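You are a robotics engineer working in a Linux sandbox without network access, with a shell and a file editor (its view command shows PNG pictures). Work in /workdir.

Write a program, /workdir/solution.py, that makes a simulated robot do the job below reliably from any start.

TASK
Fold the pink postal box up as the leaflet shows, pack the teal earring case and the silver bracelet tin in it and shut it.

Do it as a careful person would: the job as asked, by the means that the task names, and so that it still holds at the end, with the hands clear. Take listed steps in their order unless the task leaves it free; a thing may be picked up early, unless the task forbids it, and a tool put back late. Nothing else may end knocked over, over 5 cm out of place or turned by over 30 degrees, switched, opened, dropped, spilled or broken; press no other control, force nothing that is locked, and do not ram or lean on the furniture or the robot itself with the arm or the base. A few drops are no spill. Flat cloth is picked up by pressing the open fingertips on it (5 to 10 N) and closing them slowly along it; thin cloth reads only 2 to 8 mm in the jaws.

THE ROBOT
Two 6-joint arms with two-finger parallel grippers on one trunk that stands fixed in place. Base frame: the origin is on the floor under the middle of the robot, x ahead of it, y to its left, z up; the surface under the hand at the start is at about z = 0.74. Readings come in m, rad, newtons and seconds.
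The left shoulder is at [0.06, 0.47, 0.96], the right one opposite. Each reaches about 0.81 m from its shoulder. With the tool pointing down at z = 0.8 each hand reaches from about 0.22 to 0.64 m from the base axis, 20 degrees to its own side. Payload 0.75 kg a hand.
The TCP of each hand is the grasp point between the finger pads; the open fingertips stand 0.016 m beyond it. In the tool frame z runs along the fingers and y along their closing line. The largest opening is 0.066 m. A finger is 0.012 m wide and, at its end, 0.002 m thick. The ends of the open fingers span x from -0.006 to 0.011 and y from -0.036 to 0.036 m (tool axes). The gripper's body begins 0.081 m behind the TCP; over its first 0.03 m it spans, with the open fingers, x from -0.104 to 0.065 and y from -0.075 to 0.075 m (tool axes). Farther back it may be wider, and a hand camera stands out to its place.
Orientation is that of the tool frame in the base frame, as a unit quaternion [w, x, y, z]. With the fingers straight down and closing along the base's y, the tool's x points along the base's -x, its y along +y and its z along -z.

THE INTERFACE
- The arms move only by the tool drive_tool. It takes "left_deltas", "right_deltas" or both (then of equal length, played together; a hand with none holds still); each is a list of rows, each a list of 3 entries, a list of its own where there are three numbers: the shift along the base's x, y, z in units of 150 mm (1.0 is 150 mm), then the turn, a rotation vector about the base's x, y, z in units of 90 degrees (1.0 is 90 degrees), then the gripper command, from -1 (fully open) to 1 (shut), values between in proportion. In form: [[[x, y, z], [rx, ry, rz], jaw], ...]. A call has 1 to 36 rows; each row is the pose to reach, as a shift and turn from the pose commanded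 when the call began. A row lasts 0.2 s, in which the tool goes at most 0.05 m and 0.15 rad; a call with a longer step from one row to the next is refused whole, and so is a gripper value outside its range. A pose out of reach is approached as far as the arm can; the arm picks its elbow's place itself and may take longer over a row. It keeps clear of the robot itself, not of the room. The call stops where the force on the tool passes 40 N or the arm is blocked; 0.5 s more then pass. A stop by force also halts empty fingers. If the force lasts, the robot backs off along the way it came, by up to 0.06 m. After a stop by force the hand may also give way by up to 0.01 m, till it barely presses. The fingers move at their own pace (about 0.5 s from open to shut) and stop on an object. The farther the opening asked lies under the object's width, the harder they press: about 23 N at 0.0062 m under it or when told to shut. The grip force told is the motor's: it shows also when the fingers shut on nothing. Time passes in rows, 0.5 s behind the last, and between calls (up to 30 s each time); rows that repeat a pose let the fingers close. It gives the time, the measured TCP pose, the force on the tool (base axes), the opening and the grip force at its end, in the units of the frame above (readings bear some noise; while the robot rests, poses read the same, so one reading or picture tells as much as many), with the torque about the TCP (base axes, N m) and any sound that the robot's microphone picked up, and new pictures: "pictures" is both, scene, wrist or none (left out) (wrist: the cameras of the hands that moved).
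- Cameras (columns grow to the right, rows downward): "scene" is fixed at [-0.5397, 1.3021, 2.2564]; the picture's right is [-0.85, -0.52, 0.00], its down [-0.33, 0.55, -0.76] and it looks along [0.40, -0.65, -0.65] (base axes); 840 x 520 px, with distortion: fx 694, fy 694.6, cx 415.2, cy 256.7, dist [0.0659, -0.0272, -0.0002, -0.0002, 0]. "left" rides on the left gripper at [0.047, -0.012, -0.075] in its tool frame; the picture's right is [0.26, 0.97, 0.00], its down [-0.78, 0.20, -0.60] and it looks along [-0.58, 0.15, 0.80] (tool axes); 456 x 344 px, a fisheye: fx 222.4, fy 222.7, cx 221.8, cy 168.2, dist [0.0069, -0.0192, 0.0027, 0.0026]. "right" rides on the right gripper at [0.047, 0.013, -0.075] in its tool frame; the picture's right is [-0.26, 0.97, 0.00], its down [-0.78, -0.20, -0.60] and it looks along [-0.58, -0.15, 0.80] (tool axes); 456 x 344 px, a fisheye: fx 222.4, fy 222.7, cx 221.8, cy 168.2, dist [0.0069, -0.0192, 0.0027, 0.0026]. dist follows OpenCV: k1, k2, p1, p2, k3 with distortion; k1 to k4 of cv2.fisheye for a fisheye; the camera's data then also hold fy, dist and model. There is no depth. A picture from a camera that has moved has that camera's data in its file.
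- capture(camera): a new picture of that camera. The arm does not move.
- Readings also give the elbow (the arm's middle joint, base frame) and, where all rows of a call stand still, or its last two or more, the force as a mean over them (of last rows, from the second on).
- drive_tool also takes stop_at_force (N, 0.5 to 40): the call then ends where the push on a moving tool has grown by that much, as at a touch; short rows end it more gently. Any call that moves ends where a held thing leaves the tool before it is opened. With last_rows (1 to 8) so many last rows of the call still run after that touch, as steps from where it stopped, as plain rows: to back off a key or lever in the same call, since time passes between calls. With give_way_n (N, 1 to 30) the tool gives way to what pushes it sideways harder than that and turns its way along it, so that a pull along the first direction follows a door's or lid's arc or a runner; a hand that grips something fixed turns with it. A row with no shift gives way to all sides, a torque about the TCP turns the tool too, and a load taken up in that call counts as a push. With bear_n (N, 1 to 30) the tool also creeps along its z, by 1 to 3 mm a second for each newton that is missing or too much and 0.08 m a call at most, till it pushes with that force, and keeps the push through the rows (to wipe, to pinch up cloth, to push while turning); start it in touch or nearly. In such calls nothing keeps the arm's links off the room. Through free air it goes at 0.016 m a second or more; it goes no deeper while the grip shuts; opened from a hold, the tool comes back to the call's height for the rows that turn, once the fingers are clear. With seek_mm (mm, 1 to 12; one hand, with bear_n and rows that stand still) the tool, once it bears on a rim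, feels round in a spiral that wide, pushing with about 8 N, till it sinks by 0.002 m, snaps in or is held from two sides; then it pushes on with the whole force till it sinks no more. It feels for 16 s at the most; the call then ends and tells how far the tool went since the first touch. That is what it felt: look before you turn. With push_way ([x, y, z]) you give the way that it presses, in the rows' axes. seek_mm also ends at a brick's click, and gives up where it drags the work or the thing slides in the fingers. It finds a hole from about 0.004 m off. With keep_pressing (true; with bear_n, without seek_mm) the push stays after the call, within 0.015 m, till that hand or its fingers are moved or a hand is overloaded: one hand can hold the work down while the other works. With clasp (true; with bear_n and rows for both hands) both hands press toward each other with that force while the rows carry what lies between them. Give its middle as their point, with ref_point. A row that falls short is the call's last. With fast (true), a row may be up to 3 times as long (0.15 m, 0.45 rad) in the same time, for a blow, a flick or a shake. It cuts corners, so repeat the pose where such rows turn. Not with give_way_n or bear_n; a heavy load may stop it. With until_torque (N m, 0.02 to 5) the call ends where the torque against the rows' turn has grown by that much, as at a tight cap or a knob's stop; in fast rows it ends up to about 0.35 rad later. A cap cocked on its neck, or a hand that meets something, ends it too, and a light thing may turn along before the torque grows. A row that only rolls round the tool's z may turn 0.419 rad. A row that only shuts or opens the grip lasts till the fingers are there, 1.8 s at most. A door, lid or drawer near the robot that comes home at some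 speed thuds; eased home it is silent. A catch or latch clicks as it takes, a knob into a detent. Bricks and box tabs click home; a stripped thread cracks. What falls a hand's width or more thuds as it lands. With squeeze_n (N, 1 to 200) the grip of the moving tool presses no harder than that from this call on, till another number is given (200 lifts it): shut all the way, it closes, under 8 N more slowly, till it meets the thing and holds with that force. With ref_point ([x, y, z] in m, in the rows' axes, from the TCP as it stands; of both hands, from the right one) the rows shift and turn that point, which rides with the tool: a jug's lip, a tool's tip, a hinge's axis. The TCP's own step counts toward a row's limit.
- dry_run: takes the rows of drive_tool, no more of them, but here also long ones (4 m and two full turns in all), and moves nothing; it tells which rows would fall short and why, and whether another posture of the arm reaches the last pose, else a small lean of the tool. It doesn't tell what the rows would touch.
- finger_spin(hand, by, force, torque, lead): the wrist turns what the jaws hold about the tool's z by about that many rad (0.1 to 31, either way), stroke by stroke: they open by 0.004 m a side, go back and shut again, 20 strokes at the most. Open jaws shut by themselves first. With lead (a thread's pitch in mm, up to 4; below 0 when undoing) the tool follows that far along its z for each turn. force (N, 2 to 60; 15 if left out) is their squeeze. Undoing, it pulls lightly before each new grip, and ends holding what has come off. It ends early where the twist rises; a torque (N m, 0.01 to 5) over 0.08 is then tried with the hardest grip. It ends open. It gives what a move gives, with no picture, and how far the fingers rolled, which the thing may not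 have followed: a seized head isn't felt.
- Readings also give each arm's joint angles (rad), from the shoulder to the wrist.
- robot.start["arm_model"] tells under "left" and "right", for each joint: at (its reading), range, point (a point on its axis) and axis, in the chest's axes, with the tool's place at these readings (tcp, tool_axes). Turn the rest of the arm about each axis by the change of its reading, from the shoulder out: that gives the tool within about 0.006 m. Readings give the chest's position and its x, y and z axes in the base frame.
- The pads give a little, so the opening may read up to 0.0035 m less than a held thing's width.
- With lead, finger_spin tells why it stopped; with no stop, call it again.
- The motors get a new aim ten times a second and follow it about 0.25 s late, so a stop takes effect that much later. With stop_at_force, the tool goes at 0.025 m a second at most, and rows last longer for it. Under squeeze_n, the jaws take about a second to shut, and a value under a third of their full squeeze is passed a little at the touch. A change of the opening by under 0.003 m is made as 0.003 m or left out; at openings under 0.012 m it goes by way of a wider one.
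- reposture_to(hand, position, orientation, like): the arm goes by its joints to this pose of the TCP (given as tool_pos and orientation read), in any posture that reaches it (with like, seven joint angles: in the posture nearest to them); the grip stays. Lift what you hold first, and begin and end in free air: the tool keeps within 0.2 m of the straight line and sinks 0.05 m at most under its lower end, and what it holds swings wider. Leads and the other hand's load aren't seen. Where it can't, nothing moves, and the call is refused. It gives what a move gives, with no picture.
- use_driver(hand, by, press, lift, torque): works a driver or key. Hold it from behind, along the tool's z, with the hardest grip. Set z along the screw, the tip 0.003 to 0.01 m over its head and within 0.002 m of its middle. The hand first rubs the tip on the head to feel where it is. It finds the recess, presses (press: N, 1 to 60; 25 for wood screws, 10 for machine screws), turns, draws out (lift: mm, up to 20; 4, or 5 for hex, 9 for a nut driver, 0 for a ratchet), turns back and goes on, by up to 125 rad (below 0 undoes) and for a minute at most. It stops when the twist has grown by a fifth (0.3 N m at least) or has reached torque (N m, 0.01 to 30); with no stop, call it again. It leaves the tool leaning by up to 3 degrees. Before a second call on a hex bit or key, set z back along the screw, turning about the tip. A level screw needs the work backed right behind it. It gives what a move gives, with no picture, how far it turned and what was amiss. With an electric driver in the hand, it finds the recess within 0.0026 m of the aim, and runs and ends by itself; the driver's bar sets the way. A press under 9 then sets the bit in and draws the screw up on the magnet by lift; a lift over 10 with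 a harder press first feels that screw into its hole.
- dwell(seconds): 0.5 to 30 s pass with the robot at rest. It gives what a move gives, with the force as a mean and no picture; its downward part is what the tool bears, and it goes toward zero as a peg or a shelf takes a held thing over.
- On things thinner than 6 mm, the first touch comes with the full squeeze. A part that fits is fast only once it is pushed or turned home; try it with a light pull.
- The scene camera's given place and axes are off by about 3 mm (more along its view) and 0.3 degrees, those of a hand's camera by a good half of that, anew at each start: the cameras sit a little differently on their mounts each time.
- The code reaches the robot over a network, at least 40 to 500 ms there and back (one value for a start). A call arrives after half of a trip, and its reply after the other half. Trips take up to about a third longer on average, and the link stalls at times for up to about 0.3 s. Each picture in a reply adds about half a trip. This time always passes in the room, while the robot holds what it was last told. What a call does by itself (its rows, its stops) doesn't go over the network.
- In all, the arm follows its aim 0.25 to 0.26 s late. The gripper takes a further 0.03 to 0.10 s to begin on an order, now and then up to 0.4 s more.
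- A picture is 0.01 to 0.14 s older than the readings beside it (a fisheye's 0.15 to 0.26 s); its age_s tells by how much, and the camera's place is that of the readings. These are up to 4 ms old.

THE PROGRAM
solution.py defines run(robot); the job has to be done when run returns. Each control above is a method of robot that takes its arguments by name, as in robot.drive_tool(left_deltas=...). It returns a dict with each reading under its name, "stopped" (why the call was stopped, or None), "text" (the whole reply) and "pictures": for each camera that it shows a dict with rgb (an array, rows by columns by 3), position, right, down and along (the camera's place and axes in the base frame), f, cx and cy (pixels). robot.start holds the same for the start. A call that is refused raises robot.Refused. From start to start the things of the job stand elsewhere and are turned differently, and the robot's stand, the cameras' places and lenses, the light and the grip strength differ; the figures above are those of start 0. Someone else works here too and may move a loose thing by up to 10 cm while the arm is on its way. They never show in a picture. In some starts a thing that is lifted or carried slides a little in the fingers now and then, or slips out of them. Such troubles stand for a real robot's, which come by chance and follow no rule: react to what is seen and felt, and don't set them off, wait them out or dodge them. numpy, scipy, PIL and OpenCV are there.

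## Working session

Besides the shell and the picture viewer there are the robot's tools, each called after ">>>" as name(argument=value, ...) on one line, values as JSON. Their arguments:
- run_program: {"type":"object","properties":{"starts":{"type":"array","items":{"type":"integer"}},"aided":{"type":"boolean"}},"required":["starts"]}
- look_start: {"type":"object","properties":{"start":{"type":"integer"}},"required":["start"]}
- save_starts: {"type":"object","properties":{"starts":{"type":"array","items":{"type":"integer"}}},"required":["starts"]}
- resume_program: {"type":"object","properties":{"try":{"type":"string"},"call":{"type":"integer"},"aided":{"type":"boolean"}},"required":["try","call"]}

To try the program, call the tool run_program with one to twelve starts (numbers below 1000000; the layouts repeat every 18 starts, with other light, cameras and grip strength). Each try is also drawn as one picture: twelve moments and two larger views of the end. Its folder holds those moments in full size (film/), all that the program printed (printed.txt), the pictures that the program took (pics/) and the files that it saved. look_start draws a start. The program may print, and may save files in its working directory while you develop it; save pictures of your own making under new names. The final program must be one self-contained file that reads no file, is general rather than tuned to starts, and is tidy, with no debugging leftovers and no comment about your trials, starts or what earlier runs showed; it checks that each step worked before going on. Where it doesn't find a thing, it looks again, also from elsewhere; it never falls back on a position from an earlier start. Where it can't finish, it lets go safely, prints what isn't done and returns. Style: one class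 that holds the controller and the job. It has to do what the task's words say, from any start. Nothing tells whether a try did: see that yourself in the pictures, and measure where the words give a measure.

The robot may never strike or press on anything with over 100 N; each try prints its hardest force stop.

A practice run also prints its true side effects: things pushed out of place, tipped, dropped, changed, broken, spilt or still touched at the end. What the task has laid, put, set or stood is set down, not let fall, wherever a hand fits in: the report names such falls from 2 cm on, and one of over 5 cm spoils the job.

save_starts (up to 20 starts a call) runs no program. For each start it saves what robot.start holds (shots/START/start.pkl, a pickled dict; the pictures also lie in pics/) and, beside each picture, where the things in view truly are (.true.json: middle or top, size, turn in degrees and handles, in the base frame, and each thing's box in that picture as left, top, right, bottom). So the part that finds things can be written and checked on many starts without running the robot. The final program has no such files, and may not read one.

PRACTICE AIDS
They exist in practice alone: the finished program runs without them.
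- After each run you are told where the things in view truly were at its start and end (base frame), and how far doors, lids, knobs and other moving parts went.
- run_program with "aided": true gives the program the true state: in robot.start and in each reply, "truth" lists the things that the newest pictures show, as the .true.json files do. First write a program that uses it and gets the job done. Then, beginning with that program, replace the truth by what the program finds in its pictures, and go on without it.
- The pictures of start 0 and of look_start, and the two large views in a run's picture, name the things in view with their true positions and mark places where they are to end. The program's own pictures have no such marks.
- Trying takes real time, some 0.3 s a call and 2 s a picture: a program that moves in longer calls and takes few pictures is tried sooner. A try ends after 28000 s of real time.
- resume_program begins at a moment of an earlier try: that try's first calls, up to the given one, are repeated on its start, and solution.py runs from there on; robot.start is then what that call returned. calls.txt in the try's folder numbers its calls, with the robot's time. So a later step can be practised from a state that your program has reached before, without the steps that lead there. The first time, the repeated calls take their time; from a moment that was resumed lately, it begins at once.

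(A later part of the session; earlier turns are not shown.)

```bash
cd /workdir; ls; wc -l src/*; cat src/a_head.py src/b_arm.py
```

```text
bak
d.sh
dev
e.sh
pics
runs
shots
snaps
solution.py
src
start0
  213 src/a_head.py
  185 src/a_view.py
   41 src/a_wmatch.py
  201 src/b_arm.py
  181 src/c_plan.py
  233 src/d_fold.py
  221 src/e_look.py
  139 src/e_pack.py
  108 src/e_shut.py
   87 src/f_job.py
    4 src/z_run.py
 1613 total
"""Fold the pink postal box, pack the earring case and the bracelet tin, and shut it.

Box frame: origin under the middle of the floor, x along the long side, y toward the lid, z up.
"""
import re
from collections import namedtuple
from functools import partial
from itertools import product

import cv2
import numpy as np
from scipy.optimize import least_squares
from scipy.spatial import ConvexHull
from scipy.spatial.transform import Rotation

MM = 1e-3
EX, EY, EZ = np.eye(3)
TABLE = .74
CARD = 2.9 * MM
LEAFLET, LEAFLET_LEAN = (.42, .297), np.radians(27)
PAD = (.1, .18, .008)
ITEM_WIDTH, ITEM_HEIGHT = .056, .018

HANDS = ('left', 'right')
OTHER = {'left': 'right', 'right': 'left'}
SIDE = {'left': -1, 'right': 1}
JOINTS = [0, 1, 3, 4, 5, 6]
UPPER, BEND, FORE, HAND = .3059, .1959, .3001, .1997
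TIP, OPEN = .016, .066
STIFF = np.array([100, 265, 227, 35, 45, 20.])       # N m / rad
BAND = np.array([4.5, 13, 9.3, 3, 3, 4.5]) * 1e-3    # rad that friction lets a joint trail
PARK = np.array([.2, -.37, 1.88, 0, 1.63, .2])
CALIB_DOUBT = np.r_[[.02] * 3, [.04] * 3, .02, .02, [.002] * 3, [.005] * 3, [.0012] * 3, [.003] * 3]
DOWN = np.diag([-1., 1, -1])

# The hand as balls: x, y, z, radius (mm, tool frame) and the finger that each rides on.
BALLS = np.array(
    [(x, s * y, z, r, s) for s in (1, -1) for x, y, z, r in (
        (4.5, 2, 10, 4), (0, 4, -3, 5), (9, 4, -3, 5), (-6, 9, -20, 8), (13, 9, -20, 8),
        (-12, 13, -38, 10), (17, 13, -38, 10), (-16, 15, -57, 12), (19, 15, -57, 12))]
    + [(x, y, -94, 21, 0) for x in (-17, 9) for y in (-56, -28, 0, 28, 56)]
    + [(53, 0, -85, 21, 0), (-85, 0, -120, 33, 0), (-48, 0, -128, 20, 0),
       (-3, 0, -132, 38, 0), (0, 0, -168, 38, 0), (0, 0, -200, 44, 0)], float) * [MM, MM, MM, MM, 1]

# Corners of a finger (tool frame, y from its pad).
FINGER = np.array([(x, y, z) for z, xs, thick in ((16, (-1, 10), 2), (-57, (-22, 24), 25), (-75, (-22, 24), 40))
                   for x in xs for y in (0, thick)]) * MM

# Panels of the blank (mm): parent, a point of the crease, the way out from it, and the outline.
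PANELS = {
    'floor': (None, (0, -61.5), (0, 1), [(-86.5, -61.5), (86.5, -61.5), (86.5, 61.5), (-86.5, 61.5)]),
    'front': ('floor', (0, -61.5), (0, -1), [(86.5, -61.5), (-86.5, -61.5), (-86.5, -119.4), (86.5, -119.4)]),
    'top': ('front', (0, -119.4), (0, -1), [(83.5, -119.4), (-83.5, -119.4), (-83.5, -126.3), (83.5, -126.3)]),
    'inner': ('top', (0, -126.3), (0, -1), [(83.5, -126.3), (-83.5, -126.3), (-82, -182.5), (82, -182.5)]),
    'back': ('floor', (0, 61.5), (0, 1), [(-86.5, 61.5), (86.5, 61.5), (86.5, 119.5), (-86.5, 119.5)]),
    'lid': ('back', (0, 119.5), (0, 1), [(-82.3, 119.5), (82.3, 119.5), (82.3, 232.8), (-82.3, 232.8)]),
    'flap': ('lid', (0, 232.8), (0, 1), [(-78, 232.8), (78, 232.8), (66, 283), (-66, 283)]),
    **{name + mark: (parent + mark * (parent == 'side'), (s * x, y), (s * u, v), [(s * a, b) for a, b in outline][::s])
       for s, mark in ((1, '+'), (-1, '-')) for name, parent, (x, y), (u, v), outline in (
           ('side', 'floor', (86.5, 0), (1, 0), [(86.5, -58.2), (144.5, -58.2), (144.5, 58.2), (86.5, 58.2)]),
           ('front ear', 'side', (116, -58.2), (0, -1), [(143, -58.2), (89, -58.2), (89, -117), (134, -117), (143, -103)]),
           ('back ear', 'side', (116, 58.2), (0, 1), [(89, 58.2), (143, 58.2), (143, 103), (134, 117), (89, 117)]),
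           ('wing', 'lid', (82.3, 176.5), (1, 0),
            [(82.3, 125), (86, 126), (100, 134), (115, 151), (126, 174), (131, 195), (131, 210), (82.3, 229)]))}}
FLOOR_BACK = [(x, y, (y - 25) ** 2 / 400) for x in (-20, 0, 20) for y in (15, 25, 35)]


Fit = namedtuple('Fit', 'box angles cameras score share count info misfits')
Task = namedtuple('Task', 'paths costs widths picks hands', defaults=[HANDS])
Load = namedtuple('Load', 'hand name source grip')
Plan = namedtuple('Plan', 'cost hand path other')


class Stuck(Exception):
    """The job cannot go on."""


def unit(v):
    return np.asarray(v, float) / np.linalg.norm(v, axis=-1, keepdims=True)


def rot(v):
    v = np.asarray(v, float)
    return cv2.Rodrigues(v)[0] if v.ndim == 1 else Rotation.from_rotvec(v).as_matrix()


def turn(axis, degrees):
    return rot(np.multiply.outer(np.radians(degrees), axis))


def pose(p=(0, 0, 0), R=np.eye(3)):
    T = np.zeros(np.broadcast_shapes(np.shape(p)[:-1], np.shape(R)[:-2]) + (4, 4))
    T[..., :3, :3], T[..., :3, 3], T[..., 3, 3] = R, p, 1
    return T


def inv(T):
    return pose(-T[:3, :3].T @ T[:3, 3], T[:3, :3].T)


def apply(T, P):
    return np.asarray(P) @ np.swapaxes(T[..., :3, :3], -1, -2) + (T[:3, 3] if T.ndim == 2 else T[..., None, :3, 3])


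def nudge(x):
    return pose(x[:3], rot(x[3:]))


def gap(A, B):
    return np.r_[A[:3, 3] - B[:3, 3], Rotation.from_matrix(A[:3, :3] @ B[:3, :3].T).as_rotvec()]


def shifted(T, d):
    return pose(T[:3, 3] + d[:3], rot(d[3:]) @ T[:3, :3])


def raised(T, height):
    return pose(T[..., :3, 3] + EZ * height, T[..., :3, :3])


def heading(T):
    return np.arctan2(T[1, 0], T[0, 0])


def slid(T, steps=np.zeros(3)):
    """The pose laid flat on the table and moved by steps of x, y and yaw."""
    return pose(steps * [1, 1, 0] + [*T[:2, 3], TABLE], rot((steps[..., 2:] + heading(T)) * EZ))


def by_tip(P, R, y=0.):
    """Tool pose that has the lower corner of the fingertip at tool y on the point P."""
    x = (4.5 - 5.5 * np.tanh(8 * R[..., 2, 0])) * MM
    return pose(P - R[..., 0] * x[..., None] - R[..., 1] * np.asarray(y)[..., None] - R[..., 2] * TIP, R)


def crease(name):
    """Frame of a panel in the flat blank: x out from its crease, y along it."""
    _, point, out, _ = PANELS[name]
    u = np.r_[out, 0.]
    return pose(np.r_[np.array(point) * MM, CARD / 2], np.column_stack([u, np.cross(EZ, u), EZ]))


NAMES = list(PANELS)
CREASES = {name: crease(name) for name in PANELS}
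OUTLINES = {name: apply(inv(CREASES[name]), np.c_[np.array(p[3]) * MM, np.zeros(len(p[3]))])[:, :2]
            for name, p in PANELS.items()}
LINKS = {name: inv(CREASES[p[0]]) @ CREASES[name] for name, p in PANELS.items() if p[0]}


def panel_frames(angles):
    """Frames of all panels in the box frame, for fold angles in degrees."""
    frames = {'floor': CREASES['floor']}
    for name, link in LINKS.items():
        frames[name] = frames[PANELS[name][0]] @ link @ pose(R=rot(-EY * np.radians(angles.get(name, 0))))
    return frames


def box_distance(P, low, high):
    """Signed distance from points to a block that is square to the axes."""
    d = np.maximum(low - P, P - high)
    return np.sqrt((np.maximum(d, 0) ** 2).sum(-1)) + np.minimum(d.max(-1), 0)


def hand_balls(T, width):
    return apply(T, BALLS[:, :3] + np.multiply.outer(np.asarray(width) / 2, BALLS[:, 4:] * EY))


def card_clearance(P, r, angles):
    """Least distance of balls (box frame) from the table and the panels that stand up."""
    d = P[..., 2] - CARD
    for name, frame in panel_frames(angles).items():
        if frame[2, 2] < .999 or frame[2, 3] > CARD:
            low, high = np.r_[OUTLINES[name].min(0), -CARD / 2], np.r_[OUTLINES[name].max(0), CARD / 2]
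            d = np.minimum(d, box_distance(apply(inv(frame), P), low, high))
    return (d - r).min(-1)


def apart(A, ra, B, rb):
    """Least distances between each of the sets of balls A and each of B."""
    flat, ra, out = np.float32(B).reshape(-1, 3), np.float32(ra)[:, None], []
    for a in np.float32(A):
        d2 = (a * a).sum(1)[:, None] + (flat * flat).sum(1) - 2 * a @ flat.T
        out.append(((np.sqrt(np.maximum(d2, 0)) - ra).min(0).reshape(len(B), -1) - rb).min(1))
    return np.array(out)


class Stroke:
    """The family of hand poses that work across one crease; 'pick' narrows it down to one."""

    def __init__(self, frame, stations, ramps, leans=range(-45, 46, 15)):
        self.frame, self.pick, self.offset, self.ramp, self.width = frame, slice(None), np.zeros(2), 0., OPEN / MM
        self.grid = np.array(list(product(stations, ramps, leans, (1, -1))), float)
        station, ramp, lean, _ = self.grid.T
        self.costs = ((ramp - ramps[0]) / 12) ** 2 + (lean / 45) ** 2 + ((station - np.mean(stations)) / 80) ** 2

    @property
    def y(self):
        return self.grid[self.pick, 3] * self.width * MM / 2

    def at(self, out, up, ramp=None, width=None, push=(0, 0), finger=1, station=0., depth=0.):
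        """Way with the tip of the outer (1) or inner (-1) finger at a place, in mm from the crease."""
        (place, own, lean, flip), width = self.grid[self.pick].T, self.width if width is None else width
        R = turn(EY, own + (self.ramp if ramp is None else ramp)) @ turn(EZ, -90 * flip) @ DOWN @ turn(EY, -lean * flip)
        P = np.stack(np.broadcast_arrays(out + self.offset[0], place + station, up + self.offset[1]), -1) + depth * R[..., 2]
        T = self.frame @ by_tip(P * MM, R, finger * flip * width * MM / 2)
        return T, width * MM, self.frame[:3, :3] @ (push[0], 0, push[1])

    def arc(self, angle, radius, inward=0., along=0., lower=0.):
        """Way on a circle round the crease, with a push toward the crease and along the circle."""
        c, s = np.cos(np.radians(angle)), np.sin(np.radians(angle))
        return self.at(radius * c, radius * s - lower, push=(-inward * c - along * s, -inward * s + along * c))


class BoxPacker:
    def __init__(self, robot):
        self.robot, self.now = robot, robot.start
        chest, model = np.array(self.now['chest position']), robot.start['arm_model']
        self.shoulder = {h: chest + model[h]['point'][1] for h in HANDS}
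        self.limits = np.array(model['right']['range'])[JOINTS]
        self.mount = {h: inv(self.reading(h)) @ camera_pose(self.now['pictures'][h]) for h in HANDS}
        self.cmd = {h: self.reading(h) for h in HANDS}       # pose last sent to the robot
        self.aim = {h: self.joints(h) for h in HANDS}        # joint angles that it was meant to give
        self.width = {h: OPEN for h in HANDS}
        self.push = {h: np.zeros(3) for h in HANDS}
        self.bias = {h: np.zeros(6) for h in HANDS}
        self.lag = {h: np.zeros(6) for h in HANDS}
        self.calib = {h: np.zeros(20) for h in HANDS}        # joint offsets, sag, arm's foot, camera's seat
        self.held = {h: False for h in HANDS}                # whether a hand holds the box down
        self.load, self.clicks = None, 0
        self.sightings, self.lens, self.blocks, self.desk, self.pad = [], {}, {}, None, None
        self.items, self.packed = {}, {}                     # poses in the base frame; in the box frame once packed
        self.box, self.angles = None, {name: 0. for name in LINKS}
        self.loose = {}                                      # creases worked since they were seen: least and most angle
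        self.former = dict(self.angles)                      # the angles before the step in hand
        self.locked = {}                                     # creases that the tabs hold, and their angles
        self.peaks = {}                                      # how far creases were bent over

    # ---------------------------------------------------------------- kinematics

    def call(self, name, **args):
        try:
            reply = getattr(self.robot, name)(**args)
        except self.robot.Refused as refusal:
            raise Stuck(f'refused: {refusal}') from None
        if 'left_tool_pos' in reply:
            self.now = reply
        self.clicks += sum(line.count('click') for line in reply['text'].splitlines() if 'heard' in line)
        return reply

    def reading(self, h):
        q = self.now[h + '_orientation']
        return pose(self.now[h + '_tool_pos'], Rotation.from_quat([*q[1:], q[0]]).as_matrix())

    def joints(self, h):
        return np.array(self.now[h + '_joint angles'])[JOINTS]

    def fk(self, h, q):
        s = SIDE[h]
        Rz = rot(EZ * s * q[0])
        a, b = q[1] + BEND, q[1] + q[2]
        wrist = Rz @ [UPPER * np.sin(a) + FORE * np.sin(b), 0, UPPER * np.cos(a) + FORE * np.cos(b)]
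        R = Rz @ rot(EY * b) @ rot(EZ * s * q[3]) @ rot(EY * q[4]) @ rot(EZ * s * q[5])
        return pose(self.shoulder[h] + wrist + HAND * R[:, 2], R)

    def ik(self, h, T):
        """Joint angles for an array of poses; the elbow stops at straight where they are too far."""
        w = T[..., :3, 3] - HAND * T[..., :3, 2] - self.shoulder[h]
        c = np.clip(((w * w).sum(-1) - UPPER ** 2 - FORE ** 2) / (2 * UPPER * FORE), -1, 1)
        elbow = np.arccos(c)
        a = np.arctan2(np.hypot(w[..., 0], w[..., 1]), w[..., 2]) - np.arctan2(FORE * np.sin(elbow), UPPER + FORE * c)
        yaw = np.arctan2(w[..., 1], w[..., 0])
        cy, sy, cb, sb = np.cos(yaw), np.sin(yaw), np.cos(a + elbow), np.sin(a + elbow)
        forearm = np.stack([cy * cb, sy * cb, -sb, -sy, cy, 0 * cy, cy * sb, sy * sb, cb], -1)
        W = forearm.reshape(yaw.shape + (3, 3)) @ T[..., :3, :3]
        s = SIDE[h]
        return np.stack([s * yaw, a - BEND, elbow + BEND, s * np.arctan2(W[..., 1, 2], W[..., 0, 2]),
                         np.arccos(np.clip(W[..., 2, 2], -1, 1)), s * np.arctan2(W[..., 2, 1], -W[..., 2, 0])], -1)

    def jacobian(self, h, q):
        """Motion of the fingertips per joint, a row each."""
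        tip = apply(self.fk(h, q), EZ * TIP)
        return np.array([apply(self.fk(h, q + 1e-4 * e), EZ * TIP) - tip for e in np.eye(6)]) / 1e-4

    def true_pose(self, h, q, c=None):
        c = self.calib[h] if c is None else c
        reach = UPPER * np.sin(q[1] + BEND) + FORE * np.sin(q[1] + q[2])
        sag = np.array([0, c[6] * (reach - .5), c[7] * (np.sin(q[1] + q[2]) - .8), 0, 0, 0])
        S = pose(self.shoulder[h])
        return S @ nudge(c[8:14]) @ inv(S) @ self.fk(h, q + c[:6] + sag)

    def tool(self, h):
        """Where the tool truly is now."""
        q = self.joints(h)
        return shifted(self.true_pose(h, q), gap(self.reading(h), self.fk(h, q)))

    def solve(self, h, T):
        """Joint readings at which the tool truly is at T."""
        q = self.ik(h, T)
        for _ in range(2):
            q = self.ik(h, shifted(T, gap(self.fk(h, q), self.true_pose(h, q))))
        return q

    @staticmethod
    def sag(q):
        """The command beyond q that bears the arm's weight."""
        b = q[1] + q[2]
        hand = np.sin(b) * np.cos(q[4]) + np.cos(b) * np.sin(q[4]) * np.cos(q[3])
        shoulder = .042 * UPPER * np.sin(q[1] + BEND) + .0135 * np.sin(b) + .004 * hand
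        return -np.array([0, shoulder, .0095 * np.sin(b) + .002 * hand, 0, .004 * hand, 0])

    # ---------------------------------------------------------------- motion

    def rows_for(self, h, steps):
        """Commands that lead through steps of (joints, opening, push) in spite of sag and friction."""
        rows, last = [], self.cmd[h]
        for i, (q, width, push) in enumerate(steps):
            step = q - self.aim[h]
            share = np.clip(np.abs(step) / .002, 0, 1)
            self.lag[h] = self.lag[h] * (1 - share) + share * np.sign(step) * BAND
            resting = i == len(steps) - 1 and i > 1 and steps[i - 2][0] is q
            load = self.jacobian(h, q) @ push / STIFF if push.any() else 0
            T = self.fk(h, q + self.lag[h] * (not resting) + self.sag(q) + self.bias[h] + load)
            d = gap(T, last)
            n = int(max(np.linalg.norm(d[:3]) / .049, np.linalg.norm(d[3:]) / .147)) + 1
            rows += [(shifted(last, d * j / n), width) for j in range(1, n + 1)]
            last, self.aim[h], self.push[h] = T, q, push
        return rows

    def send(self, tracks, **options):
        """One call that plays rows of (commanded pose, opening)."""
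        for h, rows in tracks.items():
            deltas = [(gap(T, self.cmd[h]), width) for T, width in rows]
            options[h + '_deltas'] = [[(d[:3] / .15).tolist(), (d[3:] / (np.pi / 2)).tolist(),
                                       float(np.clip(1 - 2 * width / OPEN, -1, 1))] for d, width in deltas]
            self.cmd[h], self.width[h] = rows[-1]
        reply = self.call('drive_tool', **options)
        if reply['stopped']:
            self.cmd = {h: self.reading(h) for h in HANDS}
        return reply

    def play(self, tracks, **options):
        """Drive one or both arms through their steps."""
        tracks = {h: self.rows_for(h, steps) for h, steps in tracks.items()}
        while True:
            n = min(36, max(map(len, tracks.values())))
            before, last = dict(self.cmd), all(len(rows) <= n for rows in tracks.values())
            reply = self.send({h: (rows + rows[-1:] * n)[:n] for h, rows in tracks.items()}, **(options if last else {}))
            stopped = reply['stopped'] or ''
            if 'left the tool' in stopped and not self.load:
                row = int(re.search(r'row (\d+)', stopped)[1])
                for h in HANDS:
                    self.command(h, tracks[h][min(row, len(tracks[h])) - 1][0] if h in tracks else before[h])
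                tracks = {h: rows[row:] or rows[-1:] for h, rows in tracks.items()}
            elif stopped or 'short' in reply['text']:
                raise Stuck(stopped or 'the arm fell short')
            elif last:
                return reply
            else:
                tracks = {h: rows[n:] or rows[-1:] for h, rows in tracks.items()}

    def line(self, h, ways, speed):
        """Steps along straight lines through ways of (true pose, opening, push)."""
        steps, last = [], (self.true_pose(h, self.aim[h]), self.width[h], self.push[h])
        for T, width, push in ways:
            d = gap(T, last[0])
            n = int(max(np.linalg.norm(d[:3]) / (speed * .2), np.linalg.norm(d[3:]) / min(.12, speed * 2),
                        abs(width - last[1]) / (speed * .4))) + 1
            for t in np.arange(1, n + 1) / n:
                steps.append((self.solve(h, shifted(last[0], d * t)), last[1] + t * (width - last[1]),
                              last[2] + t * (push - last[2])))
            last = T, width, push
        return steps

    def follow(self, h, ways, speed=.08, rest=2, **options):
        steps = self.line(h, ways, speed)
        return self.play({h: steps + steps[-1:] * rest}, **options)

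    def move(self, h, T, speed=.08, width=None, push=(0, 0, 0), **options):
        return self.follow(h, [(T, self.width[h] if width is None else width, np.array(push, float))], speed, **options)

    def swing(self, h, postures, width=None):
        """Steps through postures by the joints."""
        qs = [self.aim[h]]
        for q in postures:
            q0 = qs[-1]
            n = int((np.abs(q - q0) / [.12, .12, .12, .14, .14, .2]).max()) + 2
            qs += [q0 + (q - q0) * (1 - np.cos(np.pi * i / n)) / 2 for i in range(1, n + 1)]
        steps = [(q, self.width[h] if width is None else width, np.zeros(3)) for q in qs[1:]]
        return steps + steps[-1:] * 2

    def command(self, h, T):
        """Go to a commanded pose by the robot's own means, which makes that command known."""
        x = Rotation.from_matrix(T[:3, :3]).as_quat()
        self.cmd[h] = T
        self.call('reposture_to', hand=h, position=T[:3, 3].tolist(), orientation=[x[3], *x[:3]],
                  like=np.insert(self.ik(h, T), 2, 0).tolist())

    def sync(self, h, q):
        self.aim[h], self.lag[h], self.bias[h], self.push[h] = q, np.zeros(6), np.zeros(6), np.zeros(3)
        self.command(h, self.fk(h, q + self.sag(q)))

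    def settle(self, h, tol=1 * MM, tries=2):
        """In free air: correct what the arm is still off its aim."""
        q = self.aim[h]
        for _ in range(tries):
            if np.linalg.norm(gap(self.fk(h, q), self.reading(h))[:3]) < tol:
                break
            at = self.ik(h, self.reading(h))
            self.bias[h] = np.clip(self.bias[h] + (q - at) * np.abs(self.lag[h] / BAND), -.02, .02)
            self.aim[h] = at
            self.play({h: [(q, self.width[h], np.zeros(3))] * 3})
        if np.linalg.norm(gap(self.fk(h, q), self.reading(h))[:3]) > 8 * MM:
            raise Stuck('the hand does not get to its place')
```

```bash
cd /workdir; cat src/d_fold.py
```

```text
    # ---------------------------------------------------------------- folding

    def run_stroke(self, h, ways, speed=.06, rest=2):
        """Follow ways of (pose, opening, push) that are given in the box frame."""
        return self.follow(h, [(self.box @ T, width, self.box[:3, :3] @ push) for T, width, push in ways], speed, rest)

    def run_strokes(self, ways):
        """Both hands go to a way each, in step."""
        self.play({h: [(self.solve(h, self.box @ T), width, self.box[:3, :3] @ push)] * 2 for h, (T, width, push) in ways.items()})

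    def stroke_task(self, stroke, ways, states, touching):
        return self.task(np.stack([way[0] for way in ways], 1), stroke.costs, np.array([way[1] for way in ways]), states, touching)

    def begin(self, stroke, marks, states, touching, spots, force=22, askew=0.):
        """Plan a stroke, hold the box down with one hand, and bring the other over the first mark."""
        task, holds = self.stroke_task(stroke, [mark() for mark in marks], states, touching), self.holds(spots, states)
        along = apply(inv(stroke.frame) @ holds.paths[:, 0], EZ * TIP)[:, 0, 1] / MM
        plan = self.arrange(task, holds, askew * (np.float32(along - stroke.grid[task.picks, :1]) / 35) ** 2)
        h, stroke.pick = plan.hand, task.picks[plan.path]
        self.note('stroke', stroke.grid[stroke.pick], holds.paths[plan.other, 0])
        self.hold(OTHER[h], holds.paths[plan.other, 0], force)
        T, width, _ = marks[0]()
        self.travel(h, self.box @ raised(T, .07), width, pictures='wrist')
        self.look(h)
        return h

    def peak(self, name, angle, goal, first):
        """How far to bend a crease over: a second time by as much more as it sprang back too far."""
        return self.peaks[name] + np.clip((goal - angle) / .65, 0, 18) if name in self.peaks else first

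    def handles(self):
        """The walls that the box can be taken by."""
        return ['front'] if self.angles['inner'] > 80 else [name for name in ('side+', 'side-') if self.angles[name] > 70]

    def carrying(self, step):
        """Ways to slide the box by a step: by a wall that stands or, while it is flat, under a fingertip."""
        strokes = {wall: Stroke(CREASES[wall], (-30, 0, 30), (0, 10, -10)) for wall in self.handles()}
        ways = [stroke.at(-3.4 if wall == 'front' else 35 / np.tan(np.radians(self.angles[wall])), 42, finger=0, depth=16)[0]
                for wall, stroke in strokes.items()]
        grips = self.task(np.concatenate(ways)[:, None], np.concatenate([stroke.costs for stroke in strokes.values()]),
                          np.array([.04]), [{}], .06) if ways else self.holds([(0, 30, 0)])
        moves = inv(slid(self.box)) @ slid(self.box, np.outer(np.linspace(0, 1, 5), step))
        return grips._replace(paths=moves @ grips.paths, widths=np.resize(grips.widths, 5))

    def slide(self, step):
        task = self.carrying(step)
        plan = self.choose(self.box, task)
        h, path = plan.hand, task.paths[plan.path]
        self.note('slide', plan, step)
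        self.park(OTHER[h])
        if self.handles():
            self.travel(h, self.box @ raised(path[0], .06), .04, pictures='wrist')
            self.look(h)
            self.move(h, self.box @ path[0])
            self.settle(h, 2 * MM)
            self.move(h, self.box @ path[0], .1, 0., rest=4)
            path = raised(self.box @ path, .002)
            self.follow(h, [(T, 0., np.zeros(3)) for T in path], .07)
            self.box = slid(self.box, step)
            self.follow(h, [(T, .04, np.zeros(3)) for T in (path[-1], path[-1], raised(path[-1], .07))], .1)
        else:
            self.hold(h, path[0], 10)
            self.follow(h, [(T, 0., -10 * EZ) for T in self.box @ path], .05)
            self.box = slid(self.box, step)
        self.inspect(.012)

    def tip(self, h, stroke):
        """Where the working fingertip is, in mm out from the stroke's crease and up."""
        T = inv(self.box @ stroke.frame) @ self.tool(h)
        return (T[:3, 3] - by_tip(np.zeros(3), T[:3, :3], stroke.y)[:3, 3])[::2] / MM

    def lift_edge(self, h, stroke, edge, peak, room, force):
        """Set a fingertip down beside the edge of flat card, push on that edge and take it up by friction."""
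        stroke.offset = np.zeros(2)
        self.run_stroke(h, [stroke.at(edge + room, 8)])
        self.settle(h)
        self.run_stroke(h, [stroke.at(edge + room, -1.5), stroke.at(edge + room, -1.5, push=(0, -4))], .02, 3)
        stroke.offset[1] = np.clip(self.tip(h, stroke)[1] + 1.5, -2.5, 2.5)
        self.run_stroke(h, [stroke.at(edge, -1.5, push=(-force, -2))], .01, 3)
        stroke.offset[0] = np.clip(self.tip(h, stroke)[0] + 1 - edge, -4, 4)
        self.note('edge', stroke.offset.round(1), force)
        self.run_stroke(h, [stroke.arc(a, edge, force + a / 30, min(a / 6, 2.2), 1.5) for a in np.linspace(0, peak, 16)], .04, 0)
        self.show('lift', h, stroke.y)
        self.run_stroke(h, [stroke.arc(peak, edge + 20), stroke.arc(20, edge + 24)])

    def fold_flap(self, names, stations, spots, goal, first):
        """Fold a flap over so far that it springs back to the goal; it may bend at two creases that lie close."""
        frame = CREASES[names[0]].copy()
        frame[:3, 3] = np.mean([CREASES[name][:3, 3] for name in names], 0)
        length = (OUTLINES[names[-1]][:, 0].max() + np.linalg.norm((CREASES[names[-1]] - frame)[:3, 3])) / MM

        def bent():
            return sum(self.angles[name] for name in names)

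        stroke, peak = Stroke(frame, stations, (10, 17, 3)), self.peak(names[0], bent(), goal, first)
        angles = np.maximum([0, 45, 90, (90 + peak) / 2, peak], bent() - 22)
        h = self.begin(stroke, [lambda a=a: stroke.arc(a, length - 12 * (a > angles[0])) for a in angles],
                       [{names[0]: max(a, bent())} for a in angles], .08, spots, 26, len(stations) > 1)
        for room, force in ((5, 9), (8, 12), (5, 7), (7, 10)):
            if bent() < 12:
                self.loose[names[0]], self.angles[names[0]] = (0, 60), 30.
                self.lift_edge(h, stroke, length, 55 + 20 * len(names), room, force + len(names) - 1)
                self.look(h)
        if bent() < 12:
            raise Stuck('the flap does not come up')
        low = max(bent() - 22, 3)
        self.loose.update({name: (0, 110) for name in names})
        self.loose.update({name: (-45, 0) for name in LINKS if PANELS[name][0] == names[0] and 'ear' in name})
        self.run_stroke(h, [stroke.arc(low, length + 12)])
        self.run_stroke(h, [stroke.arc(low, length - 4), stroke.arc(low + 9, length - 13), stroke.arc(low + 27, length - 16)], .04, 0)
        over, lead = [stroke.arc(a, length - 12) for a in np.linspace(max(50, low + 30), peak, 8)], 0
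        self.run_stroke(h, over, .08, 6)
        for _ in range(4):
            out, up = self.tip(h, stroke) - stroke.offset
            reached = np.degrees(np.arctan2(up, out)) % 360 + 1.5
            self.note('reached', round(reached), round(lead))
            self.show('over', h, stroke.y)
            if reached > peak - 1.5 or lead == 14:
                break
            lead = min(lead + .7 * (peak - reached), 14)
            self.run_stroke(h, [stroke.arc(peak + lead, length - 12)], .08, 6)
        self.peaks[names[0]], self.angles[names[0]] = reached, goal
        self.run_stroke(h, [stroke.arc(peak + lead, length - 12)] * 8 + over[::-1] + [stroke.arc(50, length + 20), stroke.arc(70, length + 60)], .12, 0)

    def fold_ear(self, name, goal, first):
        """Grip an ear from above and turn it about its crease till it lies on its side wall."""
        stroke = Stroke(panel_frames({**self.angles, name: 0})[name], (0,), (0,), (-24, -16, -8, 0, 8, 16))
        up = np.sign(stroke.frame[2, 1])

        def grip(angle, width=0., height=0.):
            _, _, lean, flip = stroke.grid[stroke.pick].T
            R = turn(EZ, up * lean) @ turn(EX, 90 * up) @ turn(EZ, 90 + 90 * flip)
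            T = pose(np.array([40, up * (8 + height), 0]) * MM - R @ np.array([4.5 * MM, 0, TIP]), R)
            return stroke.frame @ pose(R=turn(-EY, angle)) @ T, width * MM, np.zeros(3)

        start = self.angles[name]
        peak = self.peak(name, start, goal, first)
        marks = np.linspace(start, peak, 6)
        h = self.begin(stroke, [lambda a=a: grip(a, 36 * (a == start)) for a in marks], [{name: a} for a in marks], .06,
                       [(x, y, 0) for x in (-50, -25, 0, 25, 50) for y in (-30, 0, 30)], 16)
        self.loose[name] = (start, 110)
        self.run_stroke(h, [grip(start, 36, 30), grip(start, 36)], .1)
        self.settle(h, 2 * MM)
        self.run_stroke(h, [grip(start)], .1, 4)
        self.show('grip', h)
        over = [grip(a) for a in np.linspace(start, peak, 12)]
        self.run_stroke(h, over[:7], .1, 0)
        for _ in range(2):
            self.run_stroke(h, over[7:], .1, 10)
            self.show('over', h)
            self.run_stroke(h, over[:6:-1], .1, 0)
        self.peaks[name], self.angles[name] = peak, goal
        self.run_stroke(h, [grip(goal + 4), grip(goal + 4, 20), grip(goal + 4, 20, 60)], .1, 0)

    def raise_front(self):
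        """Grip the standing inner wall and pull the front wall up by it."""
        stroke = Stroke(CREASES['front'], (-15, 0, 15), (0, 8, -8))

        def grip(front, width=0., up=0.):
            return stroke.at(58 * np.cos(np.radians(front)) + 2, 58 * np.sin(np.radians(front)) + 55 + up,
                             width=width, finger=0, depth=16)

        h = self.begin(stroke, [lambda: grip(0, OPEN / MM), lambda: grip(45), lambda: grip(88)],
                       [{'front': a, 'top': 90 - a, 'inner': 0} for a in (0, 45, 88)], .06, FLOOR_BACK)
        self.loose.update(front=(0, 70), top=(30, 100))
        self.run_stroke(h, [grip(0, OPEN / MM)], .1)
        self.run_stroke(h, [grip(0)], .1, 4)
        self.show('grip', h)
        self.run_stroke(h, [grip(a, 0, -a / 30) for a in np.linspace(0, 97, 9)], .06, 4)
        self.show('up', h)
        self.run_stroke(h, [grip(75), grip(60), grip(50)], .08, 0)
        self.run_stroke(h, [grip(50, 20), grip(50, 20, 40)], .1, 0)
        self.angles.update(front=48., top=62.)

    def roll_front(self):
        """Push the front wall upright, roll the inner wall over the ears and pinch it toward the slots."""
        stroke = Stroke(CREASES['front'], (-15, 0, 15), (0,))
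        roll = [(115, 30, 45, 56), (52, 29, 45, 58), (42, 31, 45, 52), (33, 36, 45, 46), (18, 45, 42, 48), (2, 47, 35, 54),
                (3, 46, 19, 56), (4, 38, 8, 56), (4, 28, 2, 52), (3, 17, 0, 42), (2, 10, 0, 32), (2, 10, 0, 26)]
        marks = [lambda p=p: stroke.at(*p) for p in roll[:1] + roll[1::2]]
        states = [{}] + [{'front': f, 'top': t, 'inner': i} for f, t, i in ((55, 70, 6), (60, 80, 6), (90, 70, 6), (90, 90, 15), (90, 90, 60), (90, 90, 75))]
        h = self.begin(stroke, marks, states, .085, FLOOR_BACK)
        self.loose.update(front=(45, 90), inner=(10, 90), top=(60, 100))
        for p in roll:
            self.run_stroke(h, [stroke.at(*p)], .05, 1)
            self.show('roll', h, stroke.y)
        self.angles.update({name: 90. for name in ('front', 'top', 'inner', 'front ear+', 'front ear-')})
        self.pinch_tabs(h, stroke)

    def pinch_tabs(self, h, stroke):
        """Pinch the inner wall to the front wall and draw it down, till both tabs are heard to click home."""
        for height, width, force in ((16, 7, 12), (25, 6, 18), (32, 4, 24)):
            if self.clicks < 2:
                self.run_stroke(h, [stroke.at(8, height, 0, 26)], .05)
                self.settle(h, 2 * MM)
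                self.run_stroke(h, [stroke.at(-3.4, height, 0, width)], .05, 4)
                self.show('pinch', h)
                self.run_stroke(h, [stroke.at(-3.4, height - down, 0, width, (0, -force)) for down in (0, 8)], .02, 3)
                self.show('pinch', h)
                self.run_stroke(h, [stroke.at(-3.4, height - 8, 0, 0)] * 4 + [stroke.at(8, height - 8, 0, 26)], .05, 3)
        if self.clicks > 1:
            self.locked = {name: 89.6 for name in LINKS if name.startswith(('front', 'top', 'inner', 'side'))}
            self.loose = {}
            self.angles.update(self.locked)
        self.run_stroke(h, [stroke.at(10, 68, 0, 28), stroke.at(14, 110, 0, 35)], .08, 0)

    def lock_front(self):
        stroke = Stroke(CREASES['front'], (-15, 0, 15), (0,))
        h = self.begin(stroke, [lambda: stroke.at(8, 45, 0, 28), lambda: stroke.at(4, 5, 0, 28)], [{}, {}], .085, FLOOR_BACK)
        self.loose.update(front=(45, 90), inner=(10, 90), top=(60, 100))
        self.pinch_tabs(h, stroke)

    def raise_back(self):
        """Grip the lid's flap and pull the back wall upright by it."""
        stroke = Stroke(CREASES['back'], (-20, 0, 20), (0,), (-25, -12, 0, 12, 25))
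        flap = self.angles['flap']

        def grip(back, width=0., up=0.):
            a, bent = np.radians(back), flap + 15 - back / 2
            return stroke.at(171.3 * np.cos(a), 171.3 * np.sin(a), 90 - back - bent, width, finger=0, depth=-16 - up)

        marks = (0, 30, 55, 78)
        h = self.begin(stroke, [lambda a=a: grip(a, 50 * (a == 0)) for a in marks], [{'back': a} for a in marks], .08,
                       [(x, y, 0) for x in (-30, 0, 30) for y in (-10, 10)], 16)
        self.loose.update(back=(0, 50), lid=(0, 20), flap=(30, 70))
        self.run_stroke(h, [grip(0, 50, 45), grip(0, 50)], .1)
        self.settle(h, 2 * MM)
        self.run_stroke(h, [grip(0)], .1, 4)
        self.run_stroke(h, [grip(a) for a in np.linspace(0, 80, 12)], .08, 8)
        self.show('up', h)
        self.run_stroke(h, [grip(a) for a in np.linspace(70, 38, 4)], .08, 0)
        self.run_stroke(h, [grip(38, 30), grip(38, 30, 60)], .1, 0)
        self.angles['back'] = 28.
```

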